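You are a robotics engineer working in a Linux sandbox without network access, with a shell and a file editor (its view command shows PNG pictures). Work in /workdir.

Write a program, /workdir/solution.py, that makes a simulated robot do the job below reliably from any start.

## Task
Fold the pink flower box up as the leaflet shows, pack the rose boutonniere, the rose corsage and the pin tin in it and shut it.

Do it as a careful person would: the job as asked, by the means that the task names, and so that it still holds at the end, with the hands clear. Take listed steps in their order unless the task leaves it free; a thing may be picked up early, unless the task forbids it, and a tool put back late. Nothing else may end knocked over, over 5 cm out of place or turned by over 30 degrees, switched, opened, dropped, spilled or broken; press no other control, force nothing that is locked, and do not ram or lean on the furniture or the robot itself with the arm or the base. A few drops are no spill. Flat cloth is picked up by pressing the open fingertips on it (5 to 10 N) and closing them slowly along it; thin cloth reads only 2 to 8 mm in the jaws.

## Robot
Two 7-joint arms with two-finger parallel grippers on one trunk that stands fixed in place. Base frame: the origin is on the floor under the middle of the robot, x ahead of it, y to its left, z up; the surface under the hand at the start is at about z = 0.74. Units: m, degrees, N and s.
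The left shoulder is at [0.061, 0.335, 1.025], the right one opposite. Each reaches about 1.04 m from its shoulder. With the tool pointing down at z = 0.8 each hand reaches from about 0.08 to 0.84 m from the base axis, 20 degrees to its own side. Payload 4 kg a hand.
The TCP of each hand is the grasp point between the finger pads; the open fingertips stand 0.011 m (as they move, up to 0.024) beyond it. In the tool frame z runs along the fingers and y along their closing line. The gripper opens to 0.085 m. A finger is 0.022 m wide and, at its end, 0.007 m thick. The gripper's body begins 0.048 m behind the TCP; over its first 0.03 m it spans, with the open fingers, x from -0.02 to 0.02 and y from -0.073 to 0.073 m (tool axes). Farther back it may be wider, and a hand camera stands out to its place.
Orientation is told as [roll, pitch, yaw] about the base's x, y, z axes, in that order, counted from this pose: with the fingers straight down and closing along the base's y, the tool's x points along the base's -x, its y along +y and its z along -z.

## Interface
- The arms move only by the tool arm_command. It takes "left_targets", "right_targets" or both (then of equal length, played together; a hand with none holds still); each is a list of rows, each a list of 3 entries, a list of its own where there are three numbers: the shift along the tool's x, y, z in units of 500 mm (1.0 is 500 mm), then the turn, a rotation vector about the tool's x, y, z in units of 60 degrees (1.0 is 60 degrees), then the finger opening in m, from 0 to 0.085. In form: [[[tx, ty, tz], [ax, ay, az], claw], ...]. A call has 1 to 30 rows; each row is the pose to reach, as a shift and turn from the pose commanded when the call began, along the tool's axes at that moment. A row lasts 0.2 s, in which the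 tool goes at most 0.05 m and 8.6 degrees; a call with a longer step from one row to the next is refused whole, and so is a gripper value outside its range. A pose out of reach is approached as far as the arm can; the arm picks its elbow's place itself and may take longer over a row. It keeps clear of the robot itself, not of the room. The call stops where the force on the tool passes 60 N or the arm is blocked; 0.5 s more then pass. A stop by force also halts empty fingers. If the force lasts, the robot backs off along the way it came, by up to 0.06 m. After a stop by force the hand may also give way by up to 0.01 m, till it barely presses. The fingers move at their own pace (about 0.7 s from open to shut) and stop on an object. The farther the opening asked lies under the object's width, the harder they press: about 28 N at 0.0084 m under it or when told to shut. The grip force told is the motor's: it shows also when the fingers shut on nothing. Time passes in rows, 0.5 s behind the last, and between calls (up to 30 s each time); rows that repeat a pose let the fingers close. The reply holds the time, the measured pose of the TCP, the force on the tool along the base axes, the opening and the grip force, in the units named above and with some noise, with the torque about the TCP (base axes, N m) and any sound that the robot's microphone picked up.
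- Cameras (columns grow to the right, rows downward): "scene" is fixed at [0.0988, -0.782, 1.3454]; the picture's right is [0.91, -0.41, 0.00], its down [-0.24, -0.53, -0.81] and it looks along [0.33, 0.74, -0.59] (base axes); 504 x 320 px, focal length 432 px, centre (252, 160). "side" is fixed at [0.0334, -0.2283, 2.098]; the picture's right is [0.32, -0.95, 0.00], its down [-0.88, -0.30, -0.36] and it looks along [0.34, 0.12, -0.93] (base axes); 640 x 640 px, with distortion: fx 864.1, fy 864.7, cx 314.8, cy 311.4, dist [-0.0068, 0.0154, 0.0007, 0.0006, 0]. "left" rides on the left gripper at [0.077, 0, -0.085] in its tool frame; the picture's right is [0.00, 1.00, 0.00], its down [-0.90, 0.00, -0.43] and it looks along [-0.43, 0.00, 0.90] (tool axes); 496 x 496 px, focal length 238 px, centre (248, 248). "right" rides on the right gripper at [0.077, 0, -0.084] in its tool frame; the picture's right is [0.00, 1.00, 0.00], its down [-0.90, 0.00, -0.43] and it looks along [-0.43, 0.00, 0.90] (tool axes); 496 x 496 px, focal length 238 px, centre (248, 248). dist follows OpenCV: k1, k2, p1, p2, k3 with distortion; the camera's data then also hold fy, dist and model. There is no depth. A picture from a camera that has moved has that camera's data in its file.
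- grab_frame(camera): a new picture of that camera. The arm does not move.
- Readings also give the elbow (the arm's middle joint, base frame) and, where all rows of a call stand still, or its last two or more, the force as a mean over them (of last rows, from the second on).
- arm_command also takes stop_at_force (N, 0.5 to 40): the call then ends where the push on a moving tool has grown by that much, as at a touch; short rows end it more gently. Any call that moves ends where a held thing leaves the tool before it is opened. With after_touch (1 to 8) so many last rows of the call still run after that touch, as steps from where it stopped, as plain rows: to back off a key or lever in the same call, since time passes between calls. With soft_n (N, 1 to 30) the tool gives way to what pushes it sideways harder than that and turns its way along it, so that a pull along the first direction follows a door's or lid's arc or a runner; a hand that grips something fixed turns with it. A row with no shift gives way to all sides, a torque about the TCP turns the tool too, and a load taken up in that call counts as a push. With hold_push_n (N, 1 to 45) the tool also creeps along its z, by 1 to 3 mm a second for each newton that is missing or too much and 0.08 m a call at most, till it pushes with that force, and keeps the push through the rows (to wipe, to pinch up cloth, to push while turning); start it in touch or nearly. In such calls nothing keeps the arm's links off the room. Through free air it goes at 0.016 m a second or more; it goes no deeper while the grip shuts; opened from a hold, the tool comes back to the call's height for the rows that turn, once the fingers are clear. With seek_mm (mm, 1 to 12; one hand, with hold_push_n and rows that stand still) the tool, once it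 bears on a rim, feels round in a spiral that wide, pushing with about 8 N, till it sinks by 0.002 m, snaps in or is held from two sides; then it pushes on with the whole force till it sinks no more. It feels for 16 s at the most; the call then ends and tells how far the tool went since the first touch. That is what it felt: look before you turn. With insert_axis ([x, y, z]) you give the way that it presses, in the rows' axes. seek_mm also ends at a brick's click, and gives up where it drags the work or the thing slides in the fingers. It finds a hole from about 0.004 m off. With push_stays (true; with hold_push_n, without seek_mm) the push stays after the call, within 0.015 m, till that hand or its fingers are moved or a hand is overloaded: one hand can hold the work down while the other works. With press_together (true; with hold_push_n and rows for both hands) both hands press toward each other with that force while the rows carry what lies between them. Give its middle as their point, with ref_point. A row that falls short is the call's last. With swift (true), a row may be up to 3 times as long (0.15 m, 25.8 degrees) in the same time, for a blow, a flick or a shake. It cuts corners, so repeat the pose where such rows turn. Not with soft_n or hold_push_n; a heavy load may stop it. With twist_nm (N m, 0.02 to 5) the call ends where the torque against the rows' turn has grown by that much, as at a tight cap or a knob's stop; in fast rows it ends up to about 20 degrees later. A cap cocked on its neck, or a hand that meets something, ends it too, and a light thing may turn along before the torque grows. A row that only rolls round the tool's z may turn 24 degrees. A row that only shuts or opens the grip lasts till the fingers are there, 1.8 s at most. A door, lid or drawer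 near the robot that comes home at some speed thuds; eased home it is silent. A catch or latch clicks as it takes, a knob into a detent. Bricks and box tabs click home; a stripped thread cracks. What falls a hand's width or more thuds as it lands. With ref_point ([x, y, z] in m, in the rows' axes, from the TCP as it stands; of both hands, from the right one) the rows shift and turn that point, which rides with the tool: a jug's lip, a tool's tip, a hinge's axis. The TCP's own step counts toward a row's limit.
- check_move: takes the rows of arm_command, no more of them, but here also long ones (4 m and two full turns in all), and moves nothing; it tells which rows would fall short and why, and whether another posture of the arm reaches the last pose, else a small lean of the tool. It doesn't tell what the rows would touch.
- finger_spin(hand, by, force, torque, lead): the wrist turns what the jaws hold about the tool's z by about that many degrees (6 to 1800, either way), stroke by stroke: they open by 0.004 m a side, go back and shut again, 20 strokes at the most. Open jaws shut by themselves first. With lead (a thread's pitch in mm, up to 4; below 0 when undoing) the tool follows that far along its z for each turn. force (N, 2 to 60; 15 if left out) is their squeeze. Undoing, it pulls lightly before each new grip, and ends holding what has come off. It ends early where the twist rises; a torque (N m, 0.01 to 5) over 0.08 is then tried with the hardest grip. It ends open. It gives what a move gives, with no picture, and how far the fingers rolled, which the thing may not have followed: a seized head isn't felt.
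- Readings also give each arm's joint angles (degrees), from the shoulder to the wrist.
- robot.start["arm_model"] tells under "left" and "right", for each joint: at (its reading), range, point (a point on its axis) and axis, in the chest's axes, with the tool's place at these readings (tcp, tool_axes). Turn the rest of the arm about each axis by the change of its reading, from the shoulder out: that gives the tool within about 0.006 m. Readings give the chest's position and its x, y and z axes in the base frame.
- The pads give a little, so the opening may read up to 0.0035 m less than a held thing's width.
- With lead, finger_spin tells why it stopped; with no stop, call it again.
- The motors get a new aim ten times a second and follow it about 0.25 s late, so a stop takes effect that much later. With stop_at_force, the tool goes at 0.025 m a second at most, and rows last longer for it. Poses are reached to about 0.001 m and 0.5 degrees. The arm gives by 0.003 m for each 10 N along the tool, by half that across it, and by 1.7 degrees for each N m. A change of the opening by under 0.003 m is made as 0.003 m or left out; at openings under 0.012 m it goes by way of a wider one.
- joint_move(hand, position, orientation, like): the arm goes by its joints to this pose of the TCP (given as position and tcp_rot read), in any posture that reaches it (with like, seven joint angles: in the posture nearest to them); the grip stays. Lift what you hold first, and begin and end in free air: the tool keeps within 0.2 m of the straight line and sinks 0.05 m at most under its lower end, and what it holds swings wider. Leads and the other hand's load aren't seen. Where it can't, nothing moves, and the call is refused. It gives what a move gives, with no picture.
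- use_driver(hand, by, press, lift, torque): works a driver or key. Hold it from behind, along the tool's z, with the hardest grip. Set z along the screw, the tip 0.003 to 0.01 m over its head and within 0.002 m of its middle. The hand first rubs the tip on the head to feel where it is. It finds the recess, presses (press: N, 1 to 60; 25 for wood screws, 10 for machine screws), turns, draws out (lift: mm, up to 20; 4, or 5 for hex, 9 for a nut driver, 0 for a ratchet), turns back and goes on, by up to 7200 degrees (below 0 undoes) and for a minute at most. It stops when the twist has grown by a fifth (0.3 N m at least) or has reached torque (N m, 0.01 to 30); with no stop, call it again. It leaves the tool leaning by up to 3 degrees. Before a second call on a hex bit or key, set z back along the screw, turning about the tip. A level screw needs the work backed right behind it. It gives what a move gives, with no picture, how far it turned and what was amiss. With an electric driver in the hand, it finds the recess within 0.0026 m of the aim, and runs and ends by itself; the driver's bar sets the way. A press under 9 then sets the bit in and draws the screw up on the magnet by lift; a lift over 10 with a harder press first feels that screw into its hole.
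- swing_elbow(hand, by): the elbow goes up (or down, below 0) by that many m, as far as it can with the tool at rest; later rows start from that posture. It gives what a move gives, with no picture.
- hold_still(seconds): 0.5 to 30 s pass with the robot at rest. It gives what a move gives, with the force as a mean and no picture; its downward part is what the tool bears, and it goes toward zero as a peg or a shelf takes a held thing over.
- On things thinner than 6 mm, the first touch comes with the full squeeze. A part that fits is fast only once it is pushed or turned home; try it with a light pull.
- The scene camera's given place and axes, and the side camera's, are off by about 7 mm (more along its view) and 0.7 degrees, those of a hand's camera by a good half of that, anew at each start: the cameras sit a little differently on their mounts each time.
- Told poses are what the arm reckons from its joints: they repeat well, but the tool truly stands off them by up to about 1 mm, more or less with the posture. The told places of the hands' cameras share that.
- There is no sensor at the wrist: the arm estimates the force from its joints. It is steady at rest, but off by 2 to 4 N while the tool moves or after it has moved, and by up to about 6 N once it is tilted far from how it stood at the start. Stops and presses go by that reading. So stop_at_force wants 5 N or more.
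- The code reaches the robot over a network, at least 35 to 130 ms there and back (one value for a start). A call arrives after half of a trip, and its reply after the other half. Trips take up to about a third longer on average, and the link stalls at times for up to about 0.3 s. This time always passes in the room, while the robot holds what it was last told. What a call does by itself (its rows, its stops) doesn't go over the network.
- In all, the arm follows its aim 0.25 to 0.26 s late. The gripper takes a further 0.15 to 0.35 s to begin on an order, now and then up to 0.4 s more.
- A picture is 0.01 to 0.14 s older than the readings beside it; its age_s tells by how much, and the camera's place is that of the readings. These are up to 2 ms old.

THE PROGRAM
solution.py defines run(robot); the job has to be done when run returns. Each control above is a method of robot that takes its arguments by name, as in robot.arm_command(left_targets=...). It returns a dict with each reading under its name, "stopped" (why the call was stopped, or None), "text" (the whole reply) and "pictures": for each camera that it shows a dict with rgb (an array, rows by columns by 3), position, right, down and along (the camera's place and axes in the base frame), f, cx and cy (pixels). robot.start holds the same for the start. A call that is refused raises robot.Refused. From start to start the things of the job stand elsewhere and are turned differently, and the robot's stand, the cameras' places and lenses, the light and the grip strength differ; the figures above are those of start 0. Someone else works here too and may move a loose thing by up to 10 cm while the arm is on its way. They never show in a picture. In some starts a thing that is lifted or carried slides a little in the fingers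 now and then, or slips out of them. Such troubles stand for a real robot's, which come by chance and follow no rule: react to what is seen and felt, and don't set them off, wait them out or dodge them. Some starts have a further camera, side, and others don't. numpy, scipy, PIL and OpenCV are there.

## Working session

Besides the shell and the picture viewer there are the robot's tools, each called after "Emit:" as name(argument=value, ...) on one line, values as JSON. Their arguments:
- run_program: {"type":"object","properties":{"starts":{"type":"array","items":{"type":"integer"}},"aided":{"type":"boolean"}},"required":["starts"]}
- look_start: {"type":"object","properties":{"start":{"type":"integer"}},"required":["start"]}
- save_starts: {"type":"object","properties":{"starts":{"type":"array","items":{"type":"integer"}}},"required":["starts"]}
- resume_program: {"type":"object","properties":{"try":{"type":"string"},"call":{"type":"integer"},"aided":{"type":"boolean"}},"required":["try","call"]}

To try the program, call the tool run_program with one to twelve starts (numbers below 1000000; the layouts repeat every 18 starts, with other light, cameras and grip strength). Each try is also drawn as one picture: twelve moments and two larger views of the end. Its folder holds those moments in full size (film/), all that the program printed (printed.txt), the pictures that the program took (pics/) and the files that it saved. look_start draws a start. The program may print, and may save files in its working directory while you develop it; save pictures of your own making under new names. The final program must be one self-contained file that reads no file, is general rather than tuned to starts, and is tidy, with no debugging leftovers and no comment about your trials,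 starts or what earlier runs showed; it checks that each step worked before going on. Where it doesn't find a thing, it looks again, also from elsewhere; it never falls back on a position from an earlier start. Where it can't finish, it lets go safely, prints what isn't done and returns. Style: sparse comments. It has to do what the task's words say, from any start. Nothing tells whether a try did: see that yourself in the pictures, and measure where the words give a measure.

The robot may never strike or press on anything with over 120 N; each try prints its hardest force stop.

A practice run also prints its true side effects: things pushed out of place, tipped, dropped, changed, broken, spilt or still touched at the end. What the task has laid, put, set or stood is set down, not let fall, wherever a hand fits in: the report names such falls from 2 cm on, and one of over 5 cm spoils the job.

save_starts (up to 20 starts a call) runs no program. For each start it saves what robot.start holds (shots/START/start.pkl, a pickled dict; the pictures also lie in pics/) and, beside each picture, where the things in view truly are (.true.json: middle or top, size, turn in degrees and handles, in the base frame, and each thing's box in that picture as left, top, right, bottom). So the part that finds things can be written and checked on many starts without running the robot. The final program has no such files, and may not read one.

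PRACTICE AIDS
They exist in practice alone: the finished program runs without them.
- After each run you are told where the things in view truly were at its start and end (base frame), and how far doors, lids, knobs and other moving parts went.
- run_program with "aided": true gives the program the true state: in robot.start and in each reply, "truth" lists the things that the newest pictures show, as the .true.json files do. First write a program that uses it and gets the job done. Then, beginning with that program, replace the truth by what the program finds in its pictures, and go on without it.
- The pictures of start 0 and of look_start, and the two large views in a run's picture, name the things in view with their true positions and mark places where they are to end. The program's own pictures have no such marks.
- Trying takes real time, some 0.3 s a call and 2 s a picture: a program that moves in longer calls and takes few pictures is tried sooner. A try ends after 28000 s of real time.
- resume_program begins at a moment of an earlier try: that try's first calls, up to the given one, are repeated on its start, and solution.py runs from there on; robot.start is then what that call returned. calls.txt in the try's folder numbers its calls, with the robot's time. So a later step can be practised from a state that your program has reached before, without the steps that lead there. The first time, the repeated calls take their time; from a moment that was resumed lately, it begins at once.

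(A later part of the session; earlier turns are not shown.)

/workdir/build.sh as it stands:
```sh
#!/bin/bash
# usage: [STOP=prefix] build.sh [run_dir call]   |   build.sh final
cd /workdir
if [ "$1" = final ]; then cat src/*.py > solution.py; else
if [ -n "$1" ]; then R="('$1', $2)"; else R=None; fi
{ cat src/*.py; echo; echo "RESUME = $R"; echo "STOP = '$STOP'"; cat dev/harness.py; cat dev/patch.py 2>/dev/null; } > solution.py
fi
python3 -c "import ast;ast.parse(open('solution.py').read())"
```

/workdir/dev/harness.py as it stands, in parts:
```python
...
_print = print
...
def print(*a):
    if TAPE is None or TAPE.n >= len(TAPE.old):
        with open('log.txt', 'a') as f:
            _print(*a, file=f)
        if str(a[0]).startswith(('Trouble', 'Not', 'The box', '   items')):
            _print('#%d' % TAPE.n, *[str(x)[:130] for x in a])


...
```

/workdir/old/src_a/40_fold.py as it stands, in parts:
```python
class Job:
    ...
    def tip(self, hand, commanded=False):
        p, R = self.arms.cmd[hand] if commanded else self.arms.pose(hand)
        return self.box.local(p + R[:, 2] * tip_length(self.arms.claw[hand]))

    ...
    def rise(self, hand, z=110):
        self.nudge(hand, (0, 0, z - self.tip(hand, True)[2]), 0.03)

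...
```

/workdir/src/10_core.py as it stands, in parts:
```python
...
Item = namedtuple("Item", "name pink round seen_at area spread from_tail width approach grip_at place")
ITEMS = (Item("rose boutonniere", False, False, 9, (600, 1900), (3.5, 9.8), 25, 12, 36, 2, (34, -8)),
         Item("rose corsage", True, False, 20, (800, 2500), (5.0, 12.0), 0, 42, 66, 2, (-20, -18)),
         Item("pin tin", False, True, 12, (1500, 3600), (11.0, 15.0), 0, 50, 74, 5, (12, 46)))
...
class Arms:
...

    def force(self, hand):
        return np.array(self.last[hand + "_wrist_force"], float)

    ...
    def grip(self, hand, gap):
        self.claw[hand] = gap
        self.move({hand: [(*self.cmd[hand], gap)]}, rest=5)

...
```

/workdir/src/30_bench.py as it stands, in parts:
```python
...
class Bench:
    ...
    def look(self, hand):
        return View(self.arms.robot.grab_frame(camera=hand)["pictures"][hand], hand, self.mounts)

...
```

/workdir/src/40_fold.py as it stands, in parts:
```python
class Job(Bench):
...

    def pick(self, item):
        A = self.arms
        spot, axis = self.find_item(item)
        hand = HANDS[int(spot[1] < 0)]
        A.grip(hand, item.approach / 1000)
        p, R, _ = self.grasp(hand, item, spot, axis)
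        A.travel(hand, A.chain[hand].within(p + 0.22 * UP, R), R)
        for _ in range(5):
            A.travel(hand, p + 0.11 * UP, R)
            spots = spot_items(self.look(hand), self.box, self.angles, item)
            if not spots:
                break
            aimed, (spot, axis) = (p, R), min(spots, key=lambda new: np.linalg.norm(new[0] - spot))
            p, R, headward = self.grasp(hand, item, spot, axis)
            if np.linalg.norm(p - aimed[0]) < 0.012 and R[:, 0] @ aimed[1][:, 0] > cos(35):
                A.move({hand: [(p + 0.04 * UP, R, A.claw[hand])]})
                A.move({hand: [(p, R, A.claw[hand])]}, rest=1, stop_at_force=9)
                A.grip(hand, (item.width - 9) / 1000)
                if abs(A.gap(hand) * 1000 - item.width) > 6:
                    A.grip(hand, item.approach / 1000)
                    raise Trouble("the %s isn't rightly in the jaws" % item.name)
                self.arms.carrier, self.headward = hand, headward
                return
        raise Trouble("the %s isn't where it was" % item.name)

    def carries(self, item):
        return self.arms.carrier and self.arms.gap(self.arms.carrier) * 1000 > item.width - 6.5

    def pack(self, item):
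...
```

View /workdir/pics/items6.png

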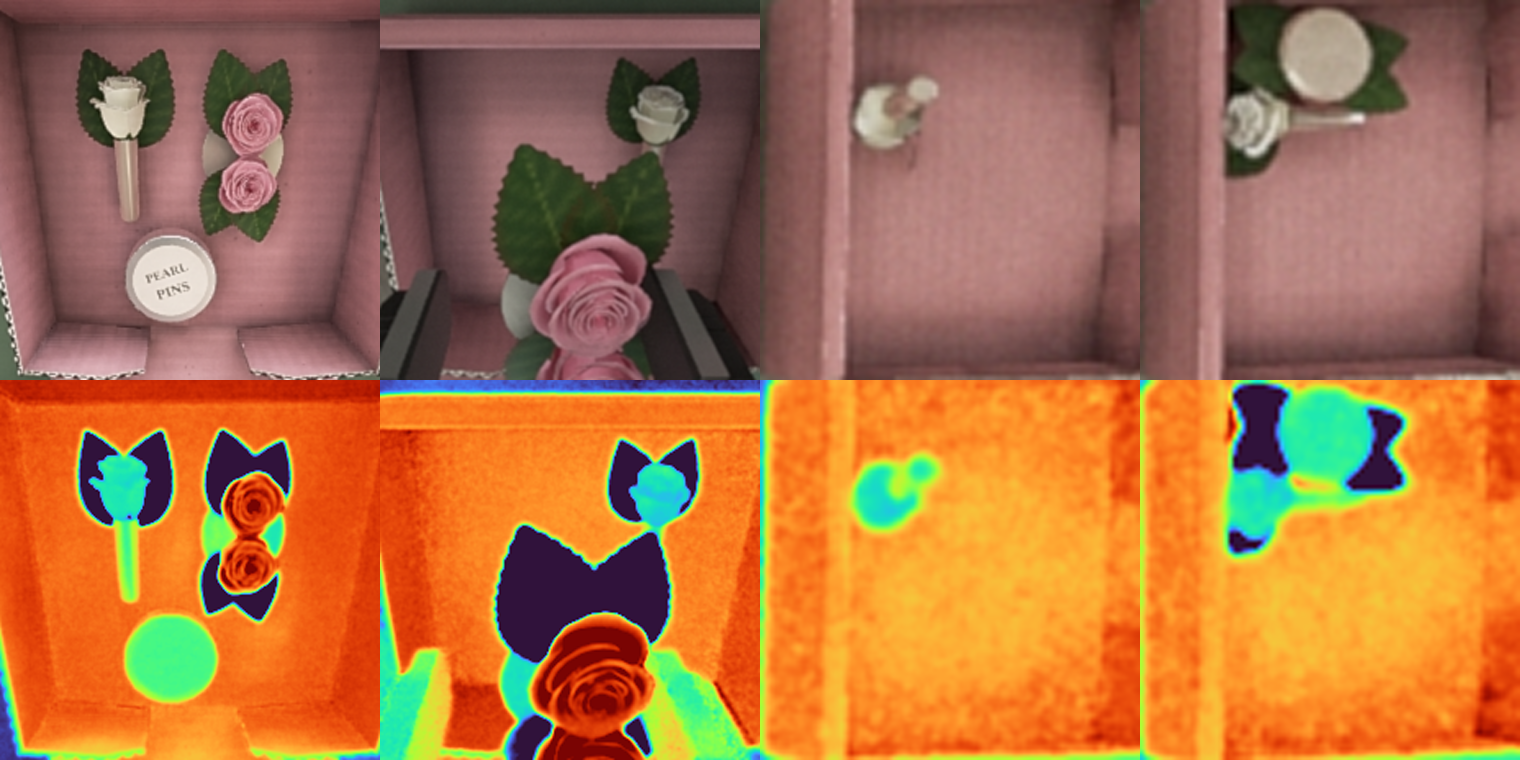

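```bash
cd /workdir; cp -r src old/src_c; python3 - <<'E'
import re
s=open('src/40_fold.py').read()
s=s.replace("""                A.grip(hand, (item.width - 9) / 1000)
                if abs(A.gap(hand) * 1000 - item.width) > 6:
""","""                if not self.close_on(hand, item.width):
""")
s=s.replace("""    def pick(self, item):
""","""    def close_on(self, hand, width):
        \"\"\"Shuts the jaws by small steps till they hold; jaws that come in fast crush a flower.\"\"\"
        for gap in np.arange(width + 6.6, max(4, width - 18), -3.2):
            self.arms.grip(hand, gap / 1000)
            print('     close', '%.1f %.1f %.1f' % (gap, self.arms.gap(hand) * 1000, self.arms.squeeze(hand)))
            if self.arms.squeeze(hand) > 3:
                return True
        return False

    def pick(self, item):
""")
s=s.replace("self.arms.gap(self.arms.carrier) * 1000 > item.width - 6.5","self.arms.squeeze(self.arms.carrier) > 0.5")
open('src/40_fold.py','w').write(s)
s=open('src/10_core.py').read()
s=s.replace("""    def force(self, hand):
""","""    def squeeze(self, hand):
        return self.last[hand + "_grasp_force"]

    def force(self, hand):
""")
s=s.replace("25, 12, 36, 2, (34, -8))","20, 11.5, 36, 1, (34, -3))").replace("0, 42, 66, 2, (-20, -18))","0, 42.5, 66, -0.5, (-20, -18))")
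open('src/10_core.py','w').write(s)
E
cat > dev/patch.py <<'E'


def flat_pack(job, item):
    try:
        Job.pack(job, item)
    except Trouble as t:
        if 'held' not in str(t) and 'slipped' not in str(t):
            raise
        hand = job.arms.carrier
        _print('SLIP', item.name, np.round(job.tip(hand)), str(t)[:30])
        job.rise(hand, 150)
        job.look(hand)
        job.arms.carrier = None


Job.steps = lambda self: [('find', self.find_blank)] + [('packing ' + i.name, partial(flat_pack, self, i)) for i in ITEMS]
E
./build.sh
```

```text
(no output)
```

Emit:
run_program(starts=[15,17,19,21,24,26,27,28,31,35], aided=true)

```text
start 15: the program ran to its end; ended at 161 s after 104 calls; force stops 0; side effects: none; picture: runs/044_start15/film.png
truly, at the start (base frame, m): pink flower box middle [0.567, -0.056, 0.741], turned 18.0 degrees; rose boutonniere middle [0.558, -0.303, 0.753], turned -5.0 degrees; pink flower box inside top [0.567, -0.054, 0.743], turned 18.0 degrees; rose corsage middle [0.78, 0.219, 0.755], turned 145.0 degrees; pin tin middle [0.452, -0.349, 0.75], turned 57.0 degrees; pink flower box lid middle [0.499, 0.15, 0.741], turned to 0.0 degrees (shut 90.0, open 0.0); pink flower box right lid wing middle [0.598, 0.185, 0.741], turned to 0.0 degrees (shut 90.0, open 0.0); pink flower box lid flap middle [0.468, 0.245, 0.741], turned to 0.0 degrees (shut 90.0, open 0.0); pink flower box back wall middle [0.532, 0.049, 0.741], turned to -0.0 degrees (shut 90.0, open 0.0); pink flower box left lid wing middle [0.399, 0.12, 0.741], turned to 0.0 degrees (shut 90.0, open 0.0); pink flower box right back ear middle [0.643, 0.082, 0.741], turned to 0.0 degrees (shut 90.0, open 0.0); pink flower box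 left back ear middle [0.424, 0.01, 0.741], turned to 0.0 degrees (shut 90.0, open 0.0); pink flower box left front ear middle [0.491, -0.194, 0.741], turned to -0.0 degrees (shut 90.0, open 0.0); pink flower box inner wall middle [0.622, -0.222, 0.741], turned to -0.0 degrees (shut 90.0, open 0.0); pink flower box wall top middle [0.612, -0.192, 0.741], turned to -0.0 degrees (shut 90.0, open 0.0); pink flower box right side middle [0.677, -0.02, 0.741], turned to -0.0 degrees (shut 90.0, open 0.0)
truly, at the end (base frame, m): pink flower box middle [0.567, -0.056, 0.741], turned 18.0 degrees; rose boutonniere middle [0.607, -0.064, 0.756], turned -72.0 degrees; pink flower box inside top [0.567, -0.054, 0.743], turned 18.0 degrees; rose corsage middle [0.78, 0.219, 0.755], turned 145.0 degrees; pin tin middle [0.452, -0.349, 0.75], turned 57.0 degrees; pink flower box right lid wing middle [0.598, 0.185, 0.741], turned to 0.0 degrees (shut 90.0, open 0.0); pink flower box right back ear middle [0.643, 0.082, 0.741], turned to 0.0 degrees (shut 90.0, open 0.0); pink flower box right side middle [0.677, -0.02, 0.741], turned to 0.0 degrees (shut 90.0, open 0.0); pink flower box lid middle [0.499, 0.15, 0.741], turned to 0.0 degrees (shut 90.0, open 0.0); pink flower box back wall middle [0.532, 0.049, 0.741], turned to 0.0 degrees (shut 90.0, open 0.0); pink flower box lid flap middle [0.468, 0.245, 0.741], turned to 0.0 degrees (shut 90.0, open 0.0); flower box leaflet middle [0.854, -0.127, 0.873], turned -81.0 degrees; pink flower box left front ear middle [0.491, -0.194, 0.741], turned to -0.0 degrees (shut 90.0, open 0.0); pink flower box right front ear middle [0.71, -0.122, 0.741], turned to 0.0 degrees (shut 90.0, open 0.0); pink flower box left lid wing middle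 [0.399, 0.12, 0.741], turned to 0.0 degrees (shut 90.0, open 0.0)
truly, parts that move: pink flower box lid turns from 90 (shut) to 0 (open) degrees: 0 at the start, 0 to 0 on the way, 0 at the end; pink flower box right lid wing turns from 90 (shut) to 0 (open) degrees: 0 at the start, 0 to 0 on the way, 0 at the end; pink flower box lid flap turns from 90 (shut) to 0 (open) degrees: 0 at the start, 0 to 0 on the way, 0 at the end; pink flower box back wall turns from 90 (shut) to 0 (open) degrees: -0 at the start, -0 to -0 on the way, 0 at the end; pink flower box left lid wing turns from 90 (shut) to 0 (open) degrees: 0 at the start, 0 to 0 on the way, 0 at the end; pink flower box right back ear turns from 90 (shut) to 0 (open) degrees: 0 at the start, 0 to 0 on the way, 0 at the end; pink flower box left back ear turns from 90 (shut) to 0 (open) degrees: 0 at the start, 0 to 0 on the way, 0 at the end; pink flower box left front ear turns from 90 (shut) to 0 (open) degrees: -0 at the start, -0 to -0 on the way, -0 at the end
#48    items bout [ 35. -20.  16.] t3 cors [287. 195.  15.] t0 in [-201. -242.   10.] t0
#57 Trouble in packing rose corsage: the rose corsage isn't where it was
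#72 Trouble in packing rose corsage: the rose corsage isn't where it was
#87 Trouble in packing rose corsage: the rose corsage isn't where it was
#102 Trouble in packing rose corsage: the rose corsage isn't where it was
#102    items bout [ 34. -20.  16.] t3 cors [287. 195.  15.] t0 in [-202. -243.   10.] t0
#104 Not done: packing rose corsage, packing pin tin

start 17: the program ran to its end; ended at 131 s after 60 calls; force stops 0; side effects: none; picture: runs/044_start17/film.png
truly, at the start (base frame, m): pink flower box middle [0.61, 0.078, 0.741], turned -174.0 degrees; rose boutonniere middle [0.724, -0.297, 0.753], turned -3.0 degrees; pink flower box inside top [0.61, 0.077, 0.743], turned -174.0 degrees; rose corsage middle [0.718, 0.47, 0.755], turned -47.0 degrees; pin tin middle [0.8, -0.382, 0.75], turned 141.0 degrees; pink flower box right lid wing middle [0.528, -0.151, 0.741], turned to 0.0 degrees (shut 90.0, open 0.0); pink flower box lid middle [0.632, -0.137, 0.741], turned to 0.0 degrees (shut 90.0, open 0.0); pink flower box lid flap middle [0.642, -0.237, 0.741], turned to 0.0 degrees (shut 90.0, open 0.0); pink flower box right back ear middle [0.506, -0.041, 0.741], turned to 0.0 degrees (shut 90.0, open 0.0); pink flower box back wall middle [0.621, -0.032, 0.741], turned to -0.0 degrees (shut 90.0, open 0.0); pink flower box right front ear middle [0.484, 0.174, 0.741], turned to -0.0 degrees (shut 90.0, open 0.0); pink flower box left lid wing middle [0.736, -0.13, 0.741], turned to 0.0 degrees (shut 90.0, open 0.0); pink flower box right side middle [0.495, 0.066, 0.741], turned to -0.0 degrees (shut 90.0, open 0.0); pink flower box front wall middle [0.598, 0.189, 0.741], turned to -0.0 degrees (shut 90.0, open 0.0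); pink flower box wall top middle [0.595, 0.221, 0.741], turned to -0.0 degrees (shut 90.0, open 0.0); pink flower box inner wall middle [0.592, 0.252, 0.741], turned to -0.0 degrees (shut 90.0, open 0.0)
truly, at the end (base frame, m): pink flower box middle [0.609, 0.078, 0.741], turned -174.0 degrees; rose boutonniere middle [0.635, 0.067, 0.756], turned 91.0 degrees; pink flower box inside top [0.61, 0.077, 0.743], turned -174.0 degrees; rose corsage middle [0.718, 0.47, 0.755], turned -47.0 degrees; pin tin middle [0.8, -0.382, 0.75], turned 141.0 degrees; pink flower box back wall middle [0.621, -0.032, 0.741], turned to 0.0 degrees (shut 90.0, open 0.0); pink flower box right side middle [0.494, 0.067, 0.742], turned to 0.0 degrees (shut 90.0, open 0.0); pink flower box right back ear middle [0.506, -0.04, 0.742], turned to 0.0 degrees (shut 90.0, open 0.0); pink flower box left side middle [0.724, 0.09, 0.742], turned to 0.0 degrees (shut 90.0, open 0.0); pink flower box left back ear middle [0.735, -0.017, 0.742], turned to 0.0 degrees (shut 90.0, open 0.0); pink flower box front wall middle [0.598, 0.189, 0.741], turned to -0.0 degrees (shut 90.0, open 0.0); pink flower box lid middle [0.632, -0.137, 0.741], turned to -0.0 degrees (shut 90.0, open 0.0); pink flower box right front ear middle [0.484, 0.174, 0.742], turned to -0.0 degrees (shut 90.0, open 0.0); pink flower box wall top middle [0.595, 0.221, 0.741], turned to -0.0 degrees (shut 90.0, open 0.0); pink flower box left front ear middle [0.713, 0.197, 0.742], turned to -0.0 degrees (shut 90.0, open 0.0); pink flower box right lid wing middle [0.528, -0.151, 0.741], turned to 0.0 degrees (shut 90.0, open 0.0)
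truly, parts that move: pink flower box right lid wing turns from 90 (shut) to 0 (open) degrees: 0 at the start, 0 to 0 on the way, 0 at the end; pink flower box lid turns from 90 (shut) to 0 (open) degrees: 0 at the start, 0 to 0 on the way, -0 at the end; pink flower box lid flap turns from 90 (shut) to 0 (open) degrees: 0 at the start, 0 to 0 on the way, 0 at the end; pink flower box right back ear turns from 90 (shut) to 0 (open) degrees: 0 at the start, 0 to 0 on the way, 0 at the end; pink flower box back wall turns from 90 (shut) to 0 (open) degrees: -0 at the start, -0 to -0 on the way, 0 at the end; pink flower box right front ear turns from 90 (shut) to 0 (open) degrees: -0 at the start, -0 to -0 on the way, -0 at the end; pink flower box left lid wing turns from 90 (shut) to 0 (open) degrees: 0 at the start, 0 to 0 on the way, 0 at the end; pink flower box right side turns from 90 (shut) to 0 (open) degrees: -0 at the start, -0 to -0 on the way, 0 at the end
#39 Trouble in packing rose boutonniere: a place is out of reach
#46 Trouble in packing rose boutonniere: a place is out of reach
#51 Trouble in packing rose boutonniere: a place is out of reach
#56 Trouble in packing rose boutonniere: a place is out of reach
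#56    items bout [-213.  419.  374.] t21 cors [ 148. -377.   15.] t0 in [141. 479.  10.] t0
#60 Not done: packing rose boutonniere, packing rose corsage, packing pin tin

start 19: the program ran to its end; ended at 181 s after 104 calls; force stops 0; side effects: corsage broken; picture: runs/044_start19/film.png
truly, at the start (base frame, m): pink flower box middle [0.556, 0.029, 0.741], turned -14.0 degrees; rose boutonniere middle [0.534, -0.245, 0.753], turned -16.0 degrees; pink flower box inside top [0.557, 0.031, 0.743], turned -14.0 degrees; rose corsage middle [0.67, 0.513, 0.755], turned -107.0 degrees; pin tin middle [0.437, -0.273, 0.75], turned -149.0 degrees; pink flower box inner wall middle [0.514, -0.141, 0.741], turned to -0.0 degrees (shut 90.0, open 0.0); pink flower box wall top middle [0.521, -0.11, 0.741], turned to -0.0 degrees (shut 90.0, open 0.0); pink flower box front wall middle [0.529, -0.078, 0.741], turned to -0.0 degrees (shut 90.0, open 0.0); pink flower box right front ear middle [0.642, -0.104, 0.741], turned to -0.0 degrees (shut 90.0, open 0.0); pink flower box left front ear middle [0.418, -0.047, 0.741], turned to -0.0 degrees (shut 90.0, open 0.0); pink flower box left lid wing middle [0.509, 0.268, 0.741], turned to 0.0 degrees (shut 90.0, open 0.0); pink flower box left back ear middle [0.471, 0.162, 0.741], turned to 0.0 degrees (shut 90.0, open 0.0); pink flower box lid middle [0.609, 0.239, 0.741], turned to 0.0 degrees (shut 90.0, open 0.0); pink flower box back wall middle [0.583, 0.136, 0.741], turned to -0.0 degrees (shut 90.0, open 0.0); pink flower box left side middle [0.444, 0.057, 0.741], turned to -0.0 degrees (shut 90.0, open 0.0); pink flower box lid flap middle [0.634, 0.337, 0.741], turned to 0.0 degrees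 (shut 90.0, open 0.0)
truly, at the end (base frame, m): pink flower box middle [0.556, 0.029, 0.741], turned -14.0 degrees; rose boutonniere middle [0.584, 0.001, 0.756], turned -104.0 degrees; pink flower box inside top [0.557, 0.031, 0.743], turned -14.0 degrees; rose corsage middle [0.531, 0.015, 0.758], turned 79.0 degrees; pin tin middle [0.578, 0.067, 0.753], turned 127.0 degrees; pink flower box back wall middle [0.583, 0.136, 0.742], turned to 0.0 degrees (shut 90.0, open 0.0); pink flower box right side middle [0.669, 0.001, 0.742], turned to 0.0 degrees (shut 90.0, open 0.0); pink flower box right back ear middle [0.695, 0.105, 0.742], turned to 0.0 degrees (shut 90.0, open 0.0); pink flower box left side middle [0.444, 0.057, 0.742], turned to 0.0 degrees (shut 90.0, open 0.0); pink flower box left back ear middle [0.471, 0.162, 0.742], turned to 0.0 degrees (shut 90.0, open 0.0); pink flower box front wall middle [0.529, -0.078, 0.741], turned to -0.0 degrees (shut 90.0, open 0.0); pink flower box lid middle [0.609, 0.239, 0.742], turned to -0.0 degrees (shut 90.0, open 0.0); pink flower box right front ear middle [0.642, -0.104, 0.742], turned to -0.0 degrees (shut 90.0, open 0.0); pink flower box wall top middle [0.521, -0.11, 0.741], turned to -0.0 degrees (shut 90.0, open 0.0); pink flower box right lid wing middle [0.711, 0.217, 0.742], turned to -0.0 degrees (shut 90.0, open 0.0); pink flower box left front ear middle [0.418, -0.047, 0.742], turned to -0.0 degrees (shut 90.0, open 0.0)
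truly, parts that move: pink flower box inner wall turns from 90 (shut) to 0 (open) degrees: -0 at the start, -0 to -0 on the way, -0 at the end; pink flower box wall top turns from 90 (shut) to 0 (open) degrees: -0 at the start, -0 to -0 on the way, -0 at the end; pink flower box front wall turns from 90 (shut) to 0 (open) degrees: -0 at the start, -0 to -0 on the way, -0 at the end; pink flower box right front ear turns from 90 (shut) to 0 (open) degrees: -0 at the start, -0 to -0 on the way, -0 at the end; pink flower box left front ear turns from 90 (shut) to 0 (open) degrees: -0 at the start, -0 to -0 on the way, -0 at the end; pink flower box left lid wing turns from 90 (shut) to 0 (open) degrees: 0 at the start, 0 to 0 on the way, -0 at the end; pink flower box left back ear turns from 90 (shut) to 0 (open) degrees: 0 at the start, 0 to 0 on the way, 0 at the end; pink flower box lid turns from 90 (shut) to 0 (open) degrees: 0 at the start, 0 to 0 on the way, -0 at the end
#48    items bout [ 34. -21.  16.] t3 cors [ -8. 496.  15.] t0 in [ -42. -323.   10.] t0
#77    items bout [ 35. -21.  16.] t3 cors [-20. -20.  18.] t0 in [ -40. -322.   10.] t0
#104    items bout [ 34. -20.  16.] t3 cors [-21. -20.  18.] t0 in [12. 42. 13.] t0
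#104 The box is folded, packed and shut.

start 21: the program ran to its end; ended at 187 s after 114 calls; force stops 0; side effects: corsage broken; picture: runs/044_start21/film.png
truly, at the start (base frame, m): pink flower box middle [0.612, -0.086, 0.741], turned 3.0 degrees; rose boutonniere middle [0.614, -0.345, 0.753], turned 2.0 degrees; pink flower box inside top [0.612, -0.084, 0.743], turned 3.0 degrees; rose corsage middle [0.554, 0.343, 0.755], turned -42.0 degrees; pin tin middle [0.463, -0.372, 0.75], turned -98.0 degrees; pink flower box left back ear middle [0.491, 0.015, 0.741], turned to 0.0 degrees (shut 90.0, open 0.0); pink flower box left lid wing middle [0.496, 0.127, 0.741], turned to 0.0 degrees (shut 90.0, open 0.0); pink flower box inner wall middle [0.622, -0.261, 0.741], turned to -0.0 degrees (shut 90.0, open 0.0); pink flower box left front ear middle [0.503, -0.2, 0.741], turned to -0.0 degrees (shut 90.0, open 0.0); pink flower box wall top middle [0.62, -0.229, 0.741], turned to -0.0 degrees (shut 90.0, open 0.0); pink flower box back wall middle [0.606, 0.025, 0.741], turned to -0.0 degrees (shut 90.0, open 0.0); pink flower box lid middle [0.6, 0.13, 0.741], turned to 0.0 degrees (shut 90.0, open 0.0); pink flower box left side middle [0.497, -0.092, 0.741], turned to -0.0 degrees (shut 90.0, open 0.0); pink flower box front wall middle [0.619, -0.197, 0.741], turned to -0.0 degrees (shut 90.0, open 0.0); pink flower box lid flap middle [0.595, 0.231, 0.741], turned to 0.0 degrees (shut 90.0, open 0.0); pink flower box right lid wing middle [0.704, 0.139, 0.741], turned to 0.0 degrees (shut 90.0, open 0.0)
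truly, at the end (base frame, m): pink flower box middle [0.612, -0.086, 0.741], turned 3.0 degrees; rose boutonniere middle [0.65, -0.104, 0.756], turned -83.0 degrees; pink flower box inside top [0.612, -0.084, 0.743], turned 3.0 degrees; rose corsage middle [0.594, -0.105, 0.758], turned -83.0 degrees; pin tin middle [0.621, -0.041, 0.753], turned -179.0 degrees; pink flower box back wall middle [0.606, 0.025, 0.741], turned to 0.0 degrees (shut 90.0, open 0.0); pink flower box right side middle [0.728, -0.079, 0.741], turned to 0.0 degrees (shut 90.0, open 0.0); pink flower box right back ear middle [0.722, 0.028, 0.741], turned to 0.0 degrees (shut 90.0, open 0.0); pink flower box left side middle [0.497, -0.093, 0.742], turned to 0.0 degrees (shut 90.0, open 0.0); pink flower box left back ear middle [0.491, 0.015, 0.742], turned to 0.0 degrees (shut 90.0, open 0.0); pink flower box front wall middle [0.619, -0.197, 0.741], turned to 0.0 degrees (shut 90.0, open 0.0); pink flower box lid middle [0.6, 0.13, 0.741], turned to -0.0 degrees (shut 90.0, open 0.0); pink flower box right front ear middle [0.734, -0.187, 0.742], turned to 0.0 degrees (shut 90.0, open 0.0); pink flower box wall top middle [0.62, -0.229, 0.742], turned to -0.0 degrees (shut 90.0, open 0.0); pink flower box right lid wing middle [0.704, 0.139, 0.741], turned to 0.0 degrees (shut 90.0, open 0.0); pink flower box left front ear middle [0.503, -0.2, 0.742], turned to 0.0 degrees (shut 90.0, open 0.0)
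truly, parts that move: pink flower box left back ear turns from 90 (shut) to 0 (open) degrees: 0 at the start, 0 to 0 on the way, 0 at the end; pink flower box left lid wing turns from 90 (shut) to 0 (open) degrees: 0 at the start, 0 to 0 on the way, 0 at the end; pink flower box inner wall turns from 90 (shut) to 0 (open) degrees: -0 at the start, -0 to -0 on the way, -0 at the end; pink flower box left front ear turns from 90 (shut) to 0 (open) degrees: -0 at the start, -0 to -0 on the way, 0 at the end; pink flower box wall top turns from 90 (shut) to 0 (open) degrees: -0 at the start, -0 to -0 on the way, -0 at the end; pink flower box back wall turns from 90 (shut) to 0 (open) degrees: -0 at the start, -0 to -0 on the way, 0 at the end; pink flower box lid turns from 90 (shut) to 0 (open) degrees: 0 at the start, 0 to 0 on the way, -0 at the end; pink flower box left side turns from 90 (shut) to 0 (open) degrees: -0 at the start, -0 to -0 on the way, 0 at the end
#56    items bout [ 34. -21.  16.] t3 cors [-33. 430.  15.] t0 in [-165. -279.   10.] t0
#87    items bout [ 37. -22.  16.] t3 cors [-19. -20.  18.] t0 in [-165. -279.   10.] t0
#114    items bout [ 37. -22.  16.] t3 cors [-19. -20.  18.] t0 in [12. 42. 13.] t0
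#114 The box is folded, packed and shut.

start 24: the program ran to its end; ended at 186 s after 107 calls; force stops 0; side effects: none; picture: runs/044_start24/film.png
truly, at the start (base frame, m): pink flower box middle [0.377, -0.125, 0.741], turned 19.0 degrees; rose boutonniere middle [0.381, -0.398, 0.753], turned -16.0 degrees; pink flower box inside top [0.377, -0.123, 0.743], turned 19.0 degrees; rose corsage middle [0.657, 0.313, 0.755], turned 104.0 degrees; pin tin middle [0.47, -0.344, 0.75], turned 8.0 degrees; pink flower box inner wall middle [0.433, -0.29, 0.741], turned to -0.0 degrees (shut 90.0, open 0.0); pink flower box wall top middle [0.423, -0.26, 0.741], turned to -0.0 degrees (shut 90.0, open 0.0); pink flower box front wall middle [0.412, -0.23, 0.741], turned to -0.0 degrees (shut 90.0, open 0.0); pink flower box right front ear middle [0.521, -0.19, 0.741], turned to -0.0 degrees (shut 90.0, open 0.0); flower box leaflet middle [0.721, -0.059, 0.873], turned -75.0 degrees; pink flower box left front ear middle [0.302, -0.263, 0.741], turned to -0.0 degrees (shut 90.0, open 0.0); pink flower box right back ear middle [0.452, 0.014, 0.741], turned to 0.0 degrees (shut 90.0, open 0.0); pink flower box right side middle [0.487, -0.088, 0.741], turned to -0.0 degrees (shut 90.0, open 0.0); pink flower box right lid wing middle [0.406, 0.117, 0.741], turned to 0.0 degrees (shut 90.0, open 0.0); pink flower box left side middle [0.268, -0.161, 0.741], turned to -0.0 degrees (shut 90.0, open 0.0); pink flower box back wall middle [0.342, -0.02, 0.741], turned to -0.0 degrees (shut 90.0, open 0.0)
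truly, at the end (base frame, m): pink flower box middle [0.377, -0.124, 0.741], turned 19.0 degrees; rose boutonniere middle [0.42, -0.132, 0.756], turned -68.0 degrees; pink flower box inside top [0.377, -0.123, 0.743], turned 19.0 degrees; rose corsage middle [0.365, -0.148, 0.758], turned 110.0 degrees; pin tin middle [0.374, -0.076, 0.753], turned -62.0 degrees; pink flower box back wall middle [0.342, -0.02, 0.741], turned to 0.0 degrees (shut 90.0, open 0.0); pink flower box right side middle [0.487, -0.088, 0.742], turned to 0.0 degrees (shut 90.0, open 0.0); pink flower box right back ear middle [0.452, 0.014, 0.742], turned to 0.0 degrees (shut 90.0, open 0.0); pink flower box left side middle [0.268, -0.161, 0.742], turned to 0.0 degrees (shut 90.0, open 0.0); pink flower box left back ear middle [0.234, -0.059, 0.742], turned to 0.0 degrees (shut 90.0, open 0.0); pink flower box front wall middle [0.413, -0.23, 0.741], turned to 0.0 degrees (shut 90.0, open 0.0); pink flower box lid middle [0.308, 0.08, 0.741], turned to -0.0 degrees (shut 90.0, open 0.0); pink flower box right front ear middle [0.521, -0.19, 0.742], turned to 0.0 degrees (shut 90.0, open 0.0); pink flower box wall top middle [0.423, -0.26, 0.742], turned to -0.0 degrees (shut 90.0, open 0.0); pink flower box right lid wing middle [0.406, 0.117, 0.741], turned to 0.0 degrees (shut 90.0, open 0.0); pink flower box left front ear middle [0.302, -0.263, 0.742], turned to 0.0 degrees (shut 90.0, open 0.0)
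truly, parts that move: pink flower box inner wall turns from 90 (shut) to 0 (open) degrees: -0 at the start, -0 to -0 on the way, -0 at the end; pink flower box wall top turns from 90 (shut) to 0 (open) degrees: -0 at the start, -0 to -0 on the way, -0 at the end; pink flower box front wall turns from 90 (shut) to 0 (open) degrees: -0 at the start, -0 to -0 on the way, 0 at the end; pink flower box right front ear turns from 90 (shut) to 0 (open) degrees: -0 at the start, -0 to -0 on the way, 0 at the end; pink flower box left front ear turns from 90 (shut) to 0 (open) degrees: -0 at the start, -0 to -0 on the way, 0 at the end; pink flower box right back ear turns from 90 (shut) to 0 (open) degrees: 0 at the start, 0 to 0 on the way, 0 at the end; pink flower box right side turns from 90 (shut) to 0 (open) degrees: -0 at the start, -0 to -0 on the way, 0 at the end; pink flower box right lid wing turns from 90 (shut) to 0 (open) degrees: 0 at the start, 0 to 0 on the way, 0 at the end
#52    items bout [ 34. -20.  16.] t3 cors [405. 325.  15.] t0 in [  18. -239.   10.] t0
#80    items bout [ 38. -21.  16.] t3 cors [-19. -19.  18.] t0 in [  18. -238.   10.] t0
#107    items bout [ 39. -24.  16.] t3 cors [-18. -21.  18.] t0 in [13. 44. 13.] t0
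#107 The box is folded, packed and shut.

start 26: the program ran to its end; ended at 191 s after 112 calls; force stops 0; side effects: none; picture: runs/044_start26/film.png
truly, at the start (base frame, m): pink flower box middle [0.411, -0.052, 0.741], turned 0.0 degrees; rose boutonniere middle [0.519, -0.305, 0.753], turned 22.0 degrees; pink flower box inside top [0.411, -0.05, 0.743], turned 0.0 degrees; rose corsage middle [0.342, 0.385, 0.755], turned -78.0 degrees; pin tin middle [0.298, -0.32, 0.75], turned -146.0 degrees; pink flower box inner wall middle [0.412, -0.227, 0.741], turned to -0.0 degrees (shut 90.0, open 0.0); pink flower box wall top middle [0.412, -0.195, 0.741], turned to -0.0 degrees (shut 90.0, open 0.0); pink flower box right front ear middle [0.527, -0.159, 0.741], turned to -0.0 degrees (shut 90.0, open 0.0); pink flower box back wall middle [0.41, 0.059, 0.741], turned to -0.0 degrees (shut 90.0, open 0.0); pink flower box front wall middle [0.412, -0.163, 0.741], turned to -0.0 degrees (shut 90.0, open 0.0); pink flower box right back ear middle [0.526, 0.057, 0.741], turned to 0.0 degrees (shut 90.0, open 0.0); pink flower box lid middle [0.41, 0.165, 0.741], turned to 0.0 degrees (shut 90.0, open 0.0); pink flower box right lid wing middle [0.514, 0.169, 0.741], turned to 0.0 degrees (shut 90.0, open 0.0); flower box leaflet middle [0.691, 0.011, 0.873], turned -81.0 degrees; pink flower box right side middle [0.527, -0.051, 0.741], turned to -0.0 degrees (shut 90.0, open 0.0); pink flower box left back ear middle [0.295, 0.055, 0.741], turned to 0.0 degrees (shut 90.0, open 0.0)
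truly, at the end (base frame, m): pink flower box middle [0.411, -0.052, 0.741], turned 0.0 degrees; rose boutonniere middle [0.449, -0.072, 0.756], turned -87.0 degrees; pink flower box inside top [0.411, -0.05, 0.743], turned 0.0 degrees; rose corsage middle [0.392, -0.071, 0.758], turned 93.0 degrees; pin tin middle [0.423, -0.008, 0.753], turned 120.0 degrees; pink flower box back wall middle [0.41, 0.059, 0.741], turned to 0.0 degrees (shut 90.0, open 0.0); pink flower box right side middle [0.527, -0.051, 0.741], turned to 0.0 degrees (shut 90.0, open 0.0); pink flower box right back ear middle [0.526, 0.057, 0.742], turned to 0.0 degrees (shut 90.0, open 0.0); pink flower box left side middle [0.295, -0.053, 0.741], turned to 0.0 degrees (shut 90.0, open 0.0); pink flower box left back ear middle [0.295, 0.055, 0.742], turned to 0.0 degrees (shut 90.0, open 0.0); pink flower box front wall middle [0.412, -0.163, 0.741], turned to -0.0 degrees (shut 90.0, open 0.0); pink flower box lid middle [0.41, 0.165, 0.742], turned to -0.0 degrees (shut 90.0, open 0.0); pink flower box right front ear middle [0.527, -0.159, 0.742], turned to -0.0 degrees (shut 90.0, open 0.0); pink flower box wall top middle [0.412, -0.195, 0.741], turned to -0.0 degrees (shut 90.0, open 0.0); flower box leaflet middle [0.691, 0.011, 0.873], turned -81.0 degrees; pink flower box right lid wing middle [0.514, 0.169, 0.742], turned to 0.0 degrees (shut 90.0, open 0.0)
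truly, parts that move: pink flower box inner wall turns from 90 (shut) to 0 (open) degrees: -0 at the start, -0 to -0 on the way, -0 at the end; pink flower box wall top turns from 90 (shut) to 0 (open) degrees: -0 at the start, -0 to -0 on the way, -0 at the end; pink flower box right front ear turns from 90 (shut) to 0 (open) degrees: -0 at the start, -0 to -0 on the way, -0 at the end; pink flower box back wall turns from 90 (shut) to 0 (open) degrees: -0 at the start, -0 to -0 on the way, 0 at the end; pink flower box front wall turns from 90 (shut) to 0 (open) degrees: -0 at the start, -0 to -0 on the way, -0 at the end; pink flower box right back ear turns from 90 (shut) to 0 (open) degrees: 0 at the start, 0 to 0 on the way, 0 at the end; pink flower box lid turns from 90 (shut) to 0 (open) degrees: 0 at the start, 0 to 0 on the way, -0 at the end; pink flower box right lid wing turns from 90 (shut) to 0 (open) degrees: 0 at the start, 0 to 0 on the way, 0 at the end
#48    items bout [ 33. -21.  16.] t3 cors [-67. 436.  15.] t0 in [-115. -268.   10.] t0
#81    items bout [ 37. -21.  16.] t3 cors [-20. -20.  18.] t0 in [-115. -268.   10.] t0
#112    items bout [ 38. -21.  16.] t3 cors [-19. -20.  18.] t0 in [12. 43. 13.] t0
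#112 The box is folded, packed and shut.

start 27: the program ran to its end; ended at 175 s after 104 calls; force stops 0; side effects: none; picture: runs/044_start27/film.png
truly, at the start (base frame, m): pink flower box middle [0.34, -0.202, 0.741], turned -13.0 degrees; rose boutonniere middle [0.489, -0.494, 0.753], turned -27.0 degrees; pink flower box inside top [0.34, -0.2, 0.743], turned -13.0 degrees; rose corsage middle [0.322, 0.243, 0.755], turned 139.0 degrees; pin tin middle [0.586, -0.463, 0.75], turned 84.0 degrees; pink flower box lid middle [0.39, 0.009, 0.741], turned to 0.0 degrees (shut 90.0, open 0.0); pink flower box back wall middle [0.365, -0.094, 0.741], turned to -0.0 degrees (shut 90.0, open 0.0); pink flower box left lid wing middle [0.289, 0.036, 0.741], turned to 0.0 degrees (shut 90.0, open 0.0); pink flower box right lid wing middle [0.492, -0.012, 0.741], turned to 0.0 degrees (shut 90.0, open 0.0); pink flower box left back ear middle [0.252, -0.07, 0.741], turned to 0.0 degrees (shut 90.0, open 0.0); pink flower box right back ear middle [0.477, -0.123, 0.741], turned to 0.0 degrees (shut 90.0, open 0.0); pink flower box lid flap middle [0.413, 0.107, 0.741], turned to 0.0 degrees (shut 90.0, open 0.0); pink flower box left side middle [0.227, -0.175, 0.741], turned to -0.0 degrees (shut 90.0, open 0.0); pink flower box right side middle [0.453, -0.228, 0.741], turned to -0.0 degrees (shut 90.0, open 0.0); pink flower box right front ear middle [0.428, -0.333, 0.741], turned to -0.0 degrees (shut 90.0, open 0.0); pink flower box inner wall middle [0.3, -0.372, 0.741], turned to -0.0 degrees (shut 90.0, open 0.0)
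truly, at the end (base frame, m): pink flower box middle [0.34, -0.202, 0.741], turned -13.0 degrees; rose boutonniere middle [0.369, -0.231, 0.756], turned -102.0 degrees; pink flower box inside top [0.34, -0.2, 0.743], turned -13.0 degrees; rose corsage middle [0.315, -0.215, 0.758], turned 81.0 degrees; pin tin middle [0.36, -0.163, 0.753], turned -5.0 degrees; pink flower box back wall middle [0.365, -0.094, 0.742], turned to 0.0 degrees (shut 90.0, open 0.0); pink flower box right side middle [0.453, -0.228, 0.742], turned to 0.0 degrees (shut 90.0, open 0.0); pink flower box right back ear middle [0.477, -0.123, 0.742], turned to 0.0 degrees (shut 90.0, open 0.0); pink flower box left side middle [0.227, -0.175, 0.742], turned to 0.0 degrees (shut 90.0, open 0.0); pink flower box left back ear middle [0.252, -0.07, 0.742], turned to 0.0 degrees (shut 90.0, open 0.0); pink flower box front wall middle [0.314, -0.309, 0.741], turned to 0.0 degrees (shut 90.0, open 0.0); pink flower box lid middle [0.39, 0.009, 0.742], turned to -0.0 degrees (shut 90.0, open 0.0); pink flower box right front ear middle [0.428, -0.333, 0.742], turned to 0.0 degrees (shut 90.0, open 0.0); pink flower box wall top middle [0.307, -0.341, 0.742], turned to -0.0 degrees (shut 90.0, open 0.0); pink flower box right lid wing middle [0.492, -0.012, 0.742], turned to 0.0 degrees (shut 90.0, open 0.0); pink flower box left front ear middle [0.203, -0.28, 0.742], turned to 0.0 degrees (shut 90.0, open 0.0)
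truly, parts that move: pink flower box lid turns from 90 (shut) to 0 (open) degrees: 0 at the start, 0 to 0 on the way, -0 at the end; pink flower box back wall turns from 90 (shut) to 0 (open) degrees: -0 at the start, -0 to -0 on the way, 0 at the end; pink flower box left lid wing turns from 90 (shut) to 0 (open) degrees: 0 at the start, 0 to 0 on the way, 0 at the end; pink flower box right lid wing turns from 90 (shut) to 0 (open) degrees: 0 at the start, 0 to 0 on the way, 0 at the end; pink flower box left back ear turns from 90 (shut) to 0 (open) degrees: 0 at the start, 0 to 0 on the way, 0 at the end; pink flower box right back ear turns from 90 (shut) to 0 (open) degrees: 0 at the start, 0 to 0 on the way, 0 at the end; pink flower box lid flap turns from 90 (shut) to 0 (open) degrees: 0 at the start, 0 to 0 on the way, 0 at the end; pink flower box left side turns from 90 (shut) to 0 (open) degrees: -0 at the start, -0 to -0 on the way, 0 at the end
#48    items bout [ 33. -22.  16.] t3 cors [-119.  428.   15.] t0 in [ 300. -198.   10.] t0
#77    items bout [ 36. -22.  16.] t3 cors [-20. -19.  18.] t0 in [ 301. -197.   10.] t0
#104    items bout [ 37. -23.  16.] t3 cors [-20. -20.  18.] t0 in [12. 41. 13.] t0
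#104 The box is folded, packed and shut.

start 28: the program ran to its end; ended at 184 s after 103 calls; force stops 0; side effects: none; picture: runs/044_start28/film.png
truly, at the start (base frame, m): pink flower box middle [0.511, -0.169, 0.741], turned -22.0 degrees; rose boutonniere middle [0.711, -0.424, 0.753], turned 2.0 degrees; pink flower box inside top [0.512, -0.168, 0.743], turned -22.0 degrees; rose corsage middle [0.557, 0.231, 0.755], turned 80.0 degrees; pin tin middle [0.562, -0.546, 0.75], turned -27.0 degrees; pink flower box left back ear middle [0.443, -0.027, 0.741], turned to 0.0 degrees (shut 90.0, open 0.0); pink flower box left lid wing middle [0.494, 0.073, 0.741], turned to 0.0 degrees (shut 90.0, open 0.0); pink flower box left side middle [0.403, -0.127, 0.741], turned to -0.0 degrees (shut 90.0, open 0.0); pink flower box inner wall middle [0.447, -0.332, 0.741], turned to -0.0 degrees (shut 90.0, open 0.0); pink flower box wall top middle [0.458, -0.302, 0.741], turned to -0.0 degrees (shut 90.0, open 0.0); pink flower box back wall middle [0.552, -0.066, 0.741], turned to -0.0 degrees (shut 90.0, open 0.0); pink flower box lid middle [0.59, 0.032, 0.741], turned to 0.0 degrees (shut 90.0, open 0.0); pink flower box front wall middle [0.47, -0.272, 0.741], turned to -0.0 degrees (shut 90.0, open 0.0); pink flower box right front ear middle [0.579, -0.312, 0.741], turned to -0.0 degrees (shut 90.0, open 0.0); pink flower box left front ear middle [0.364, -0.227, 0.741], turned to -0.0 degrees (shut 90.0, open 0.0); pink flower box lid flap middle [0.627, 0.126, 0.741], turned to 0.0 degrees (shut 90.0, open 0.0)
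truly, at the end (base frame, m): pink flower box middle [0.511, -0.169, 0.741], turned -22.0 degrees; rose boutonniere middle [0.536, -0.201, 0.756], turned -110.0 degrees; pink flower box inside top [0.512, -0.168, 0.743], turned -22.0 degrees; rose corsage middle [0.486, -0.178, 0.758], turned -107.0 degrees; pin tin middle [0.538, -0.133, 0.753], turned -115.0 degrees; pink flower box back wall middle [0.552, -0.066, 0.741], turned to 0.0 degrees (shut 90.0, open 0.0); pink flower box right side middle [0.618, -0.212, 0.742], turned to 0.0 degrees (shut 90.0, open 0.0); pink flower box right back ear middle [0.658, -0.112, 0.742], turned to 0.0 degrees (shut 90.0, open 0.0); pink flower box left side middle [0.403, -0.127, 0.742], turned to 0.0 degrees (shut 90.0, open 0.0); pink flower box left back ear middle [0.443, -0.027, 0.742], turned to 0.0 degrees (shut 90.0, open 0.0); pink flower box front wall middle [0.47, -0.272, 0.741], turned to -0.0 degrees (shut 90.0, open 0.0); pink flower box lid middle [0.59, 0.032, 0.742], turned to -0.0 degrees (shut 90.0, open 0.0); pink flower box right front ear middle [0.579, -0.312, 0.742], turned to -0.0 degrees (shut 90.0, open 0.0); pink flower box wall top middle [0.458, -0.302, 0.741], turned to -0.0 degrees (shut 90.0, open 0.0); pink flower box right lid wing middle [0.689, -0.003, 0.742], turned to 0.0 degrees (shut 90.0, open 0.0); pink flower box left front ear middle [0.364, -0.227, 0.742], turned to -0.0 degrees (shut 90.0, open 0.0)
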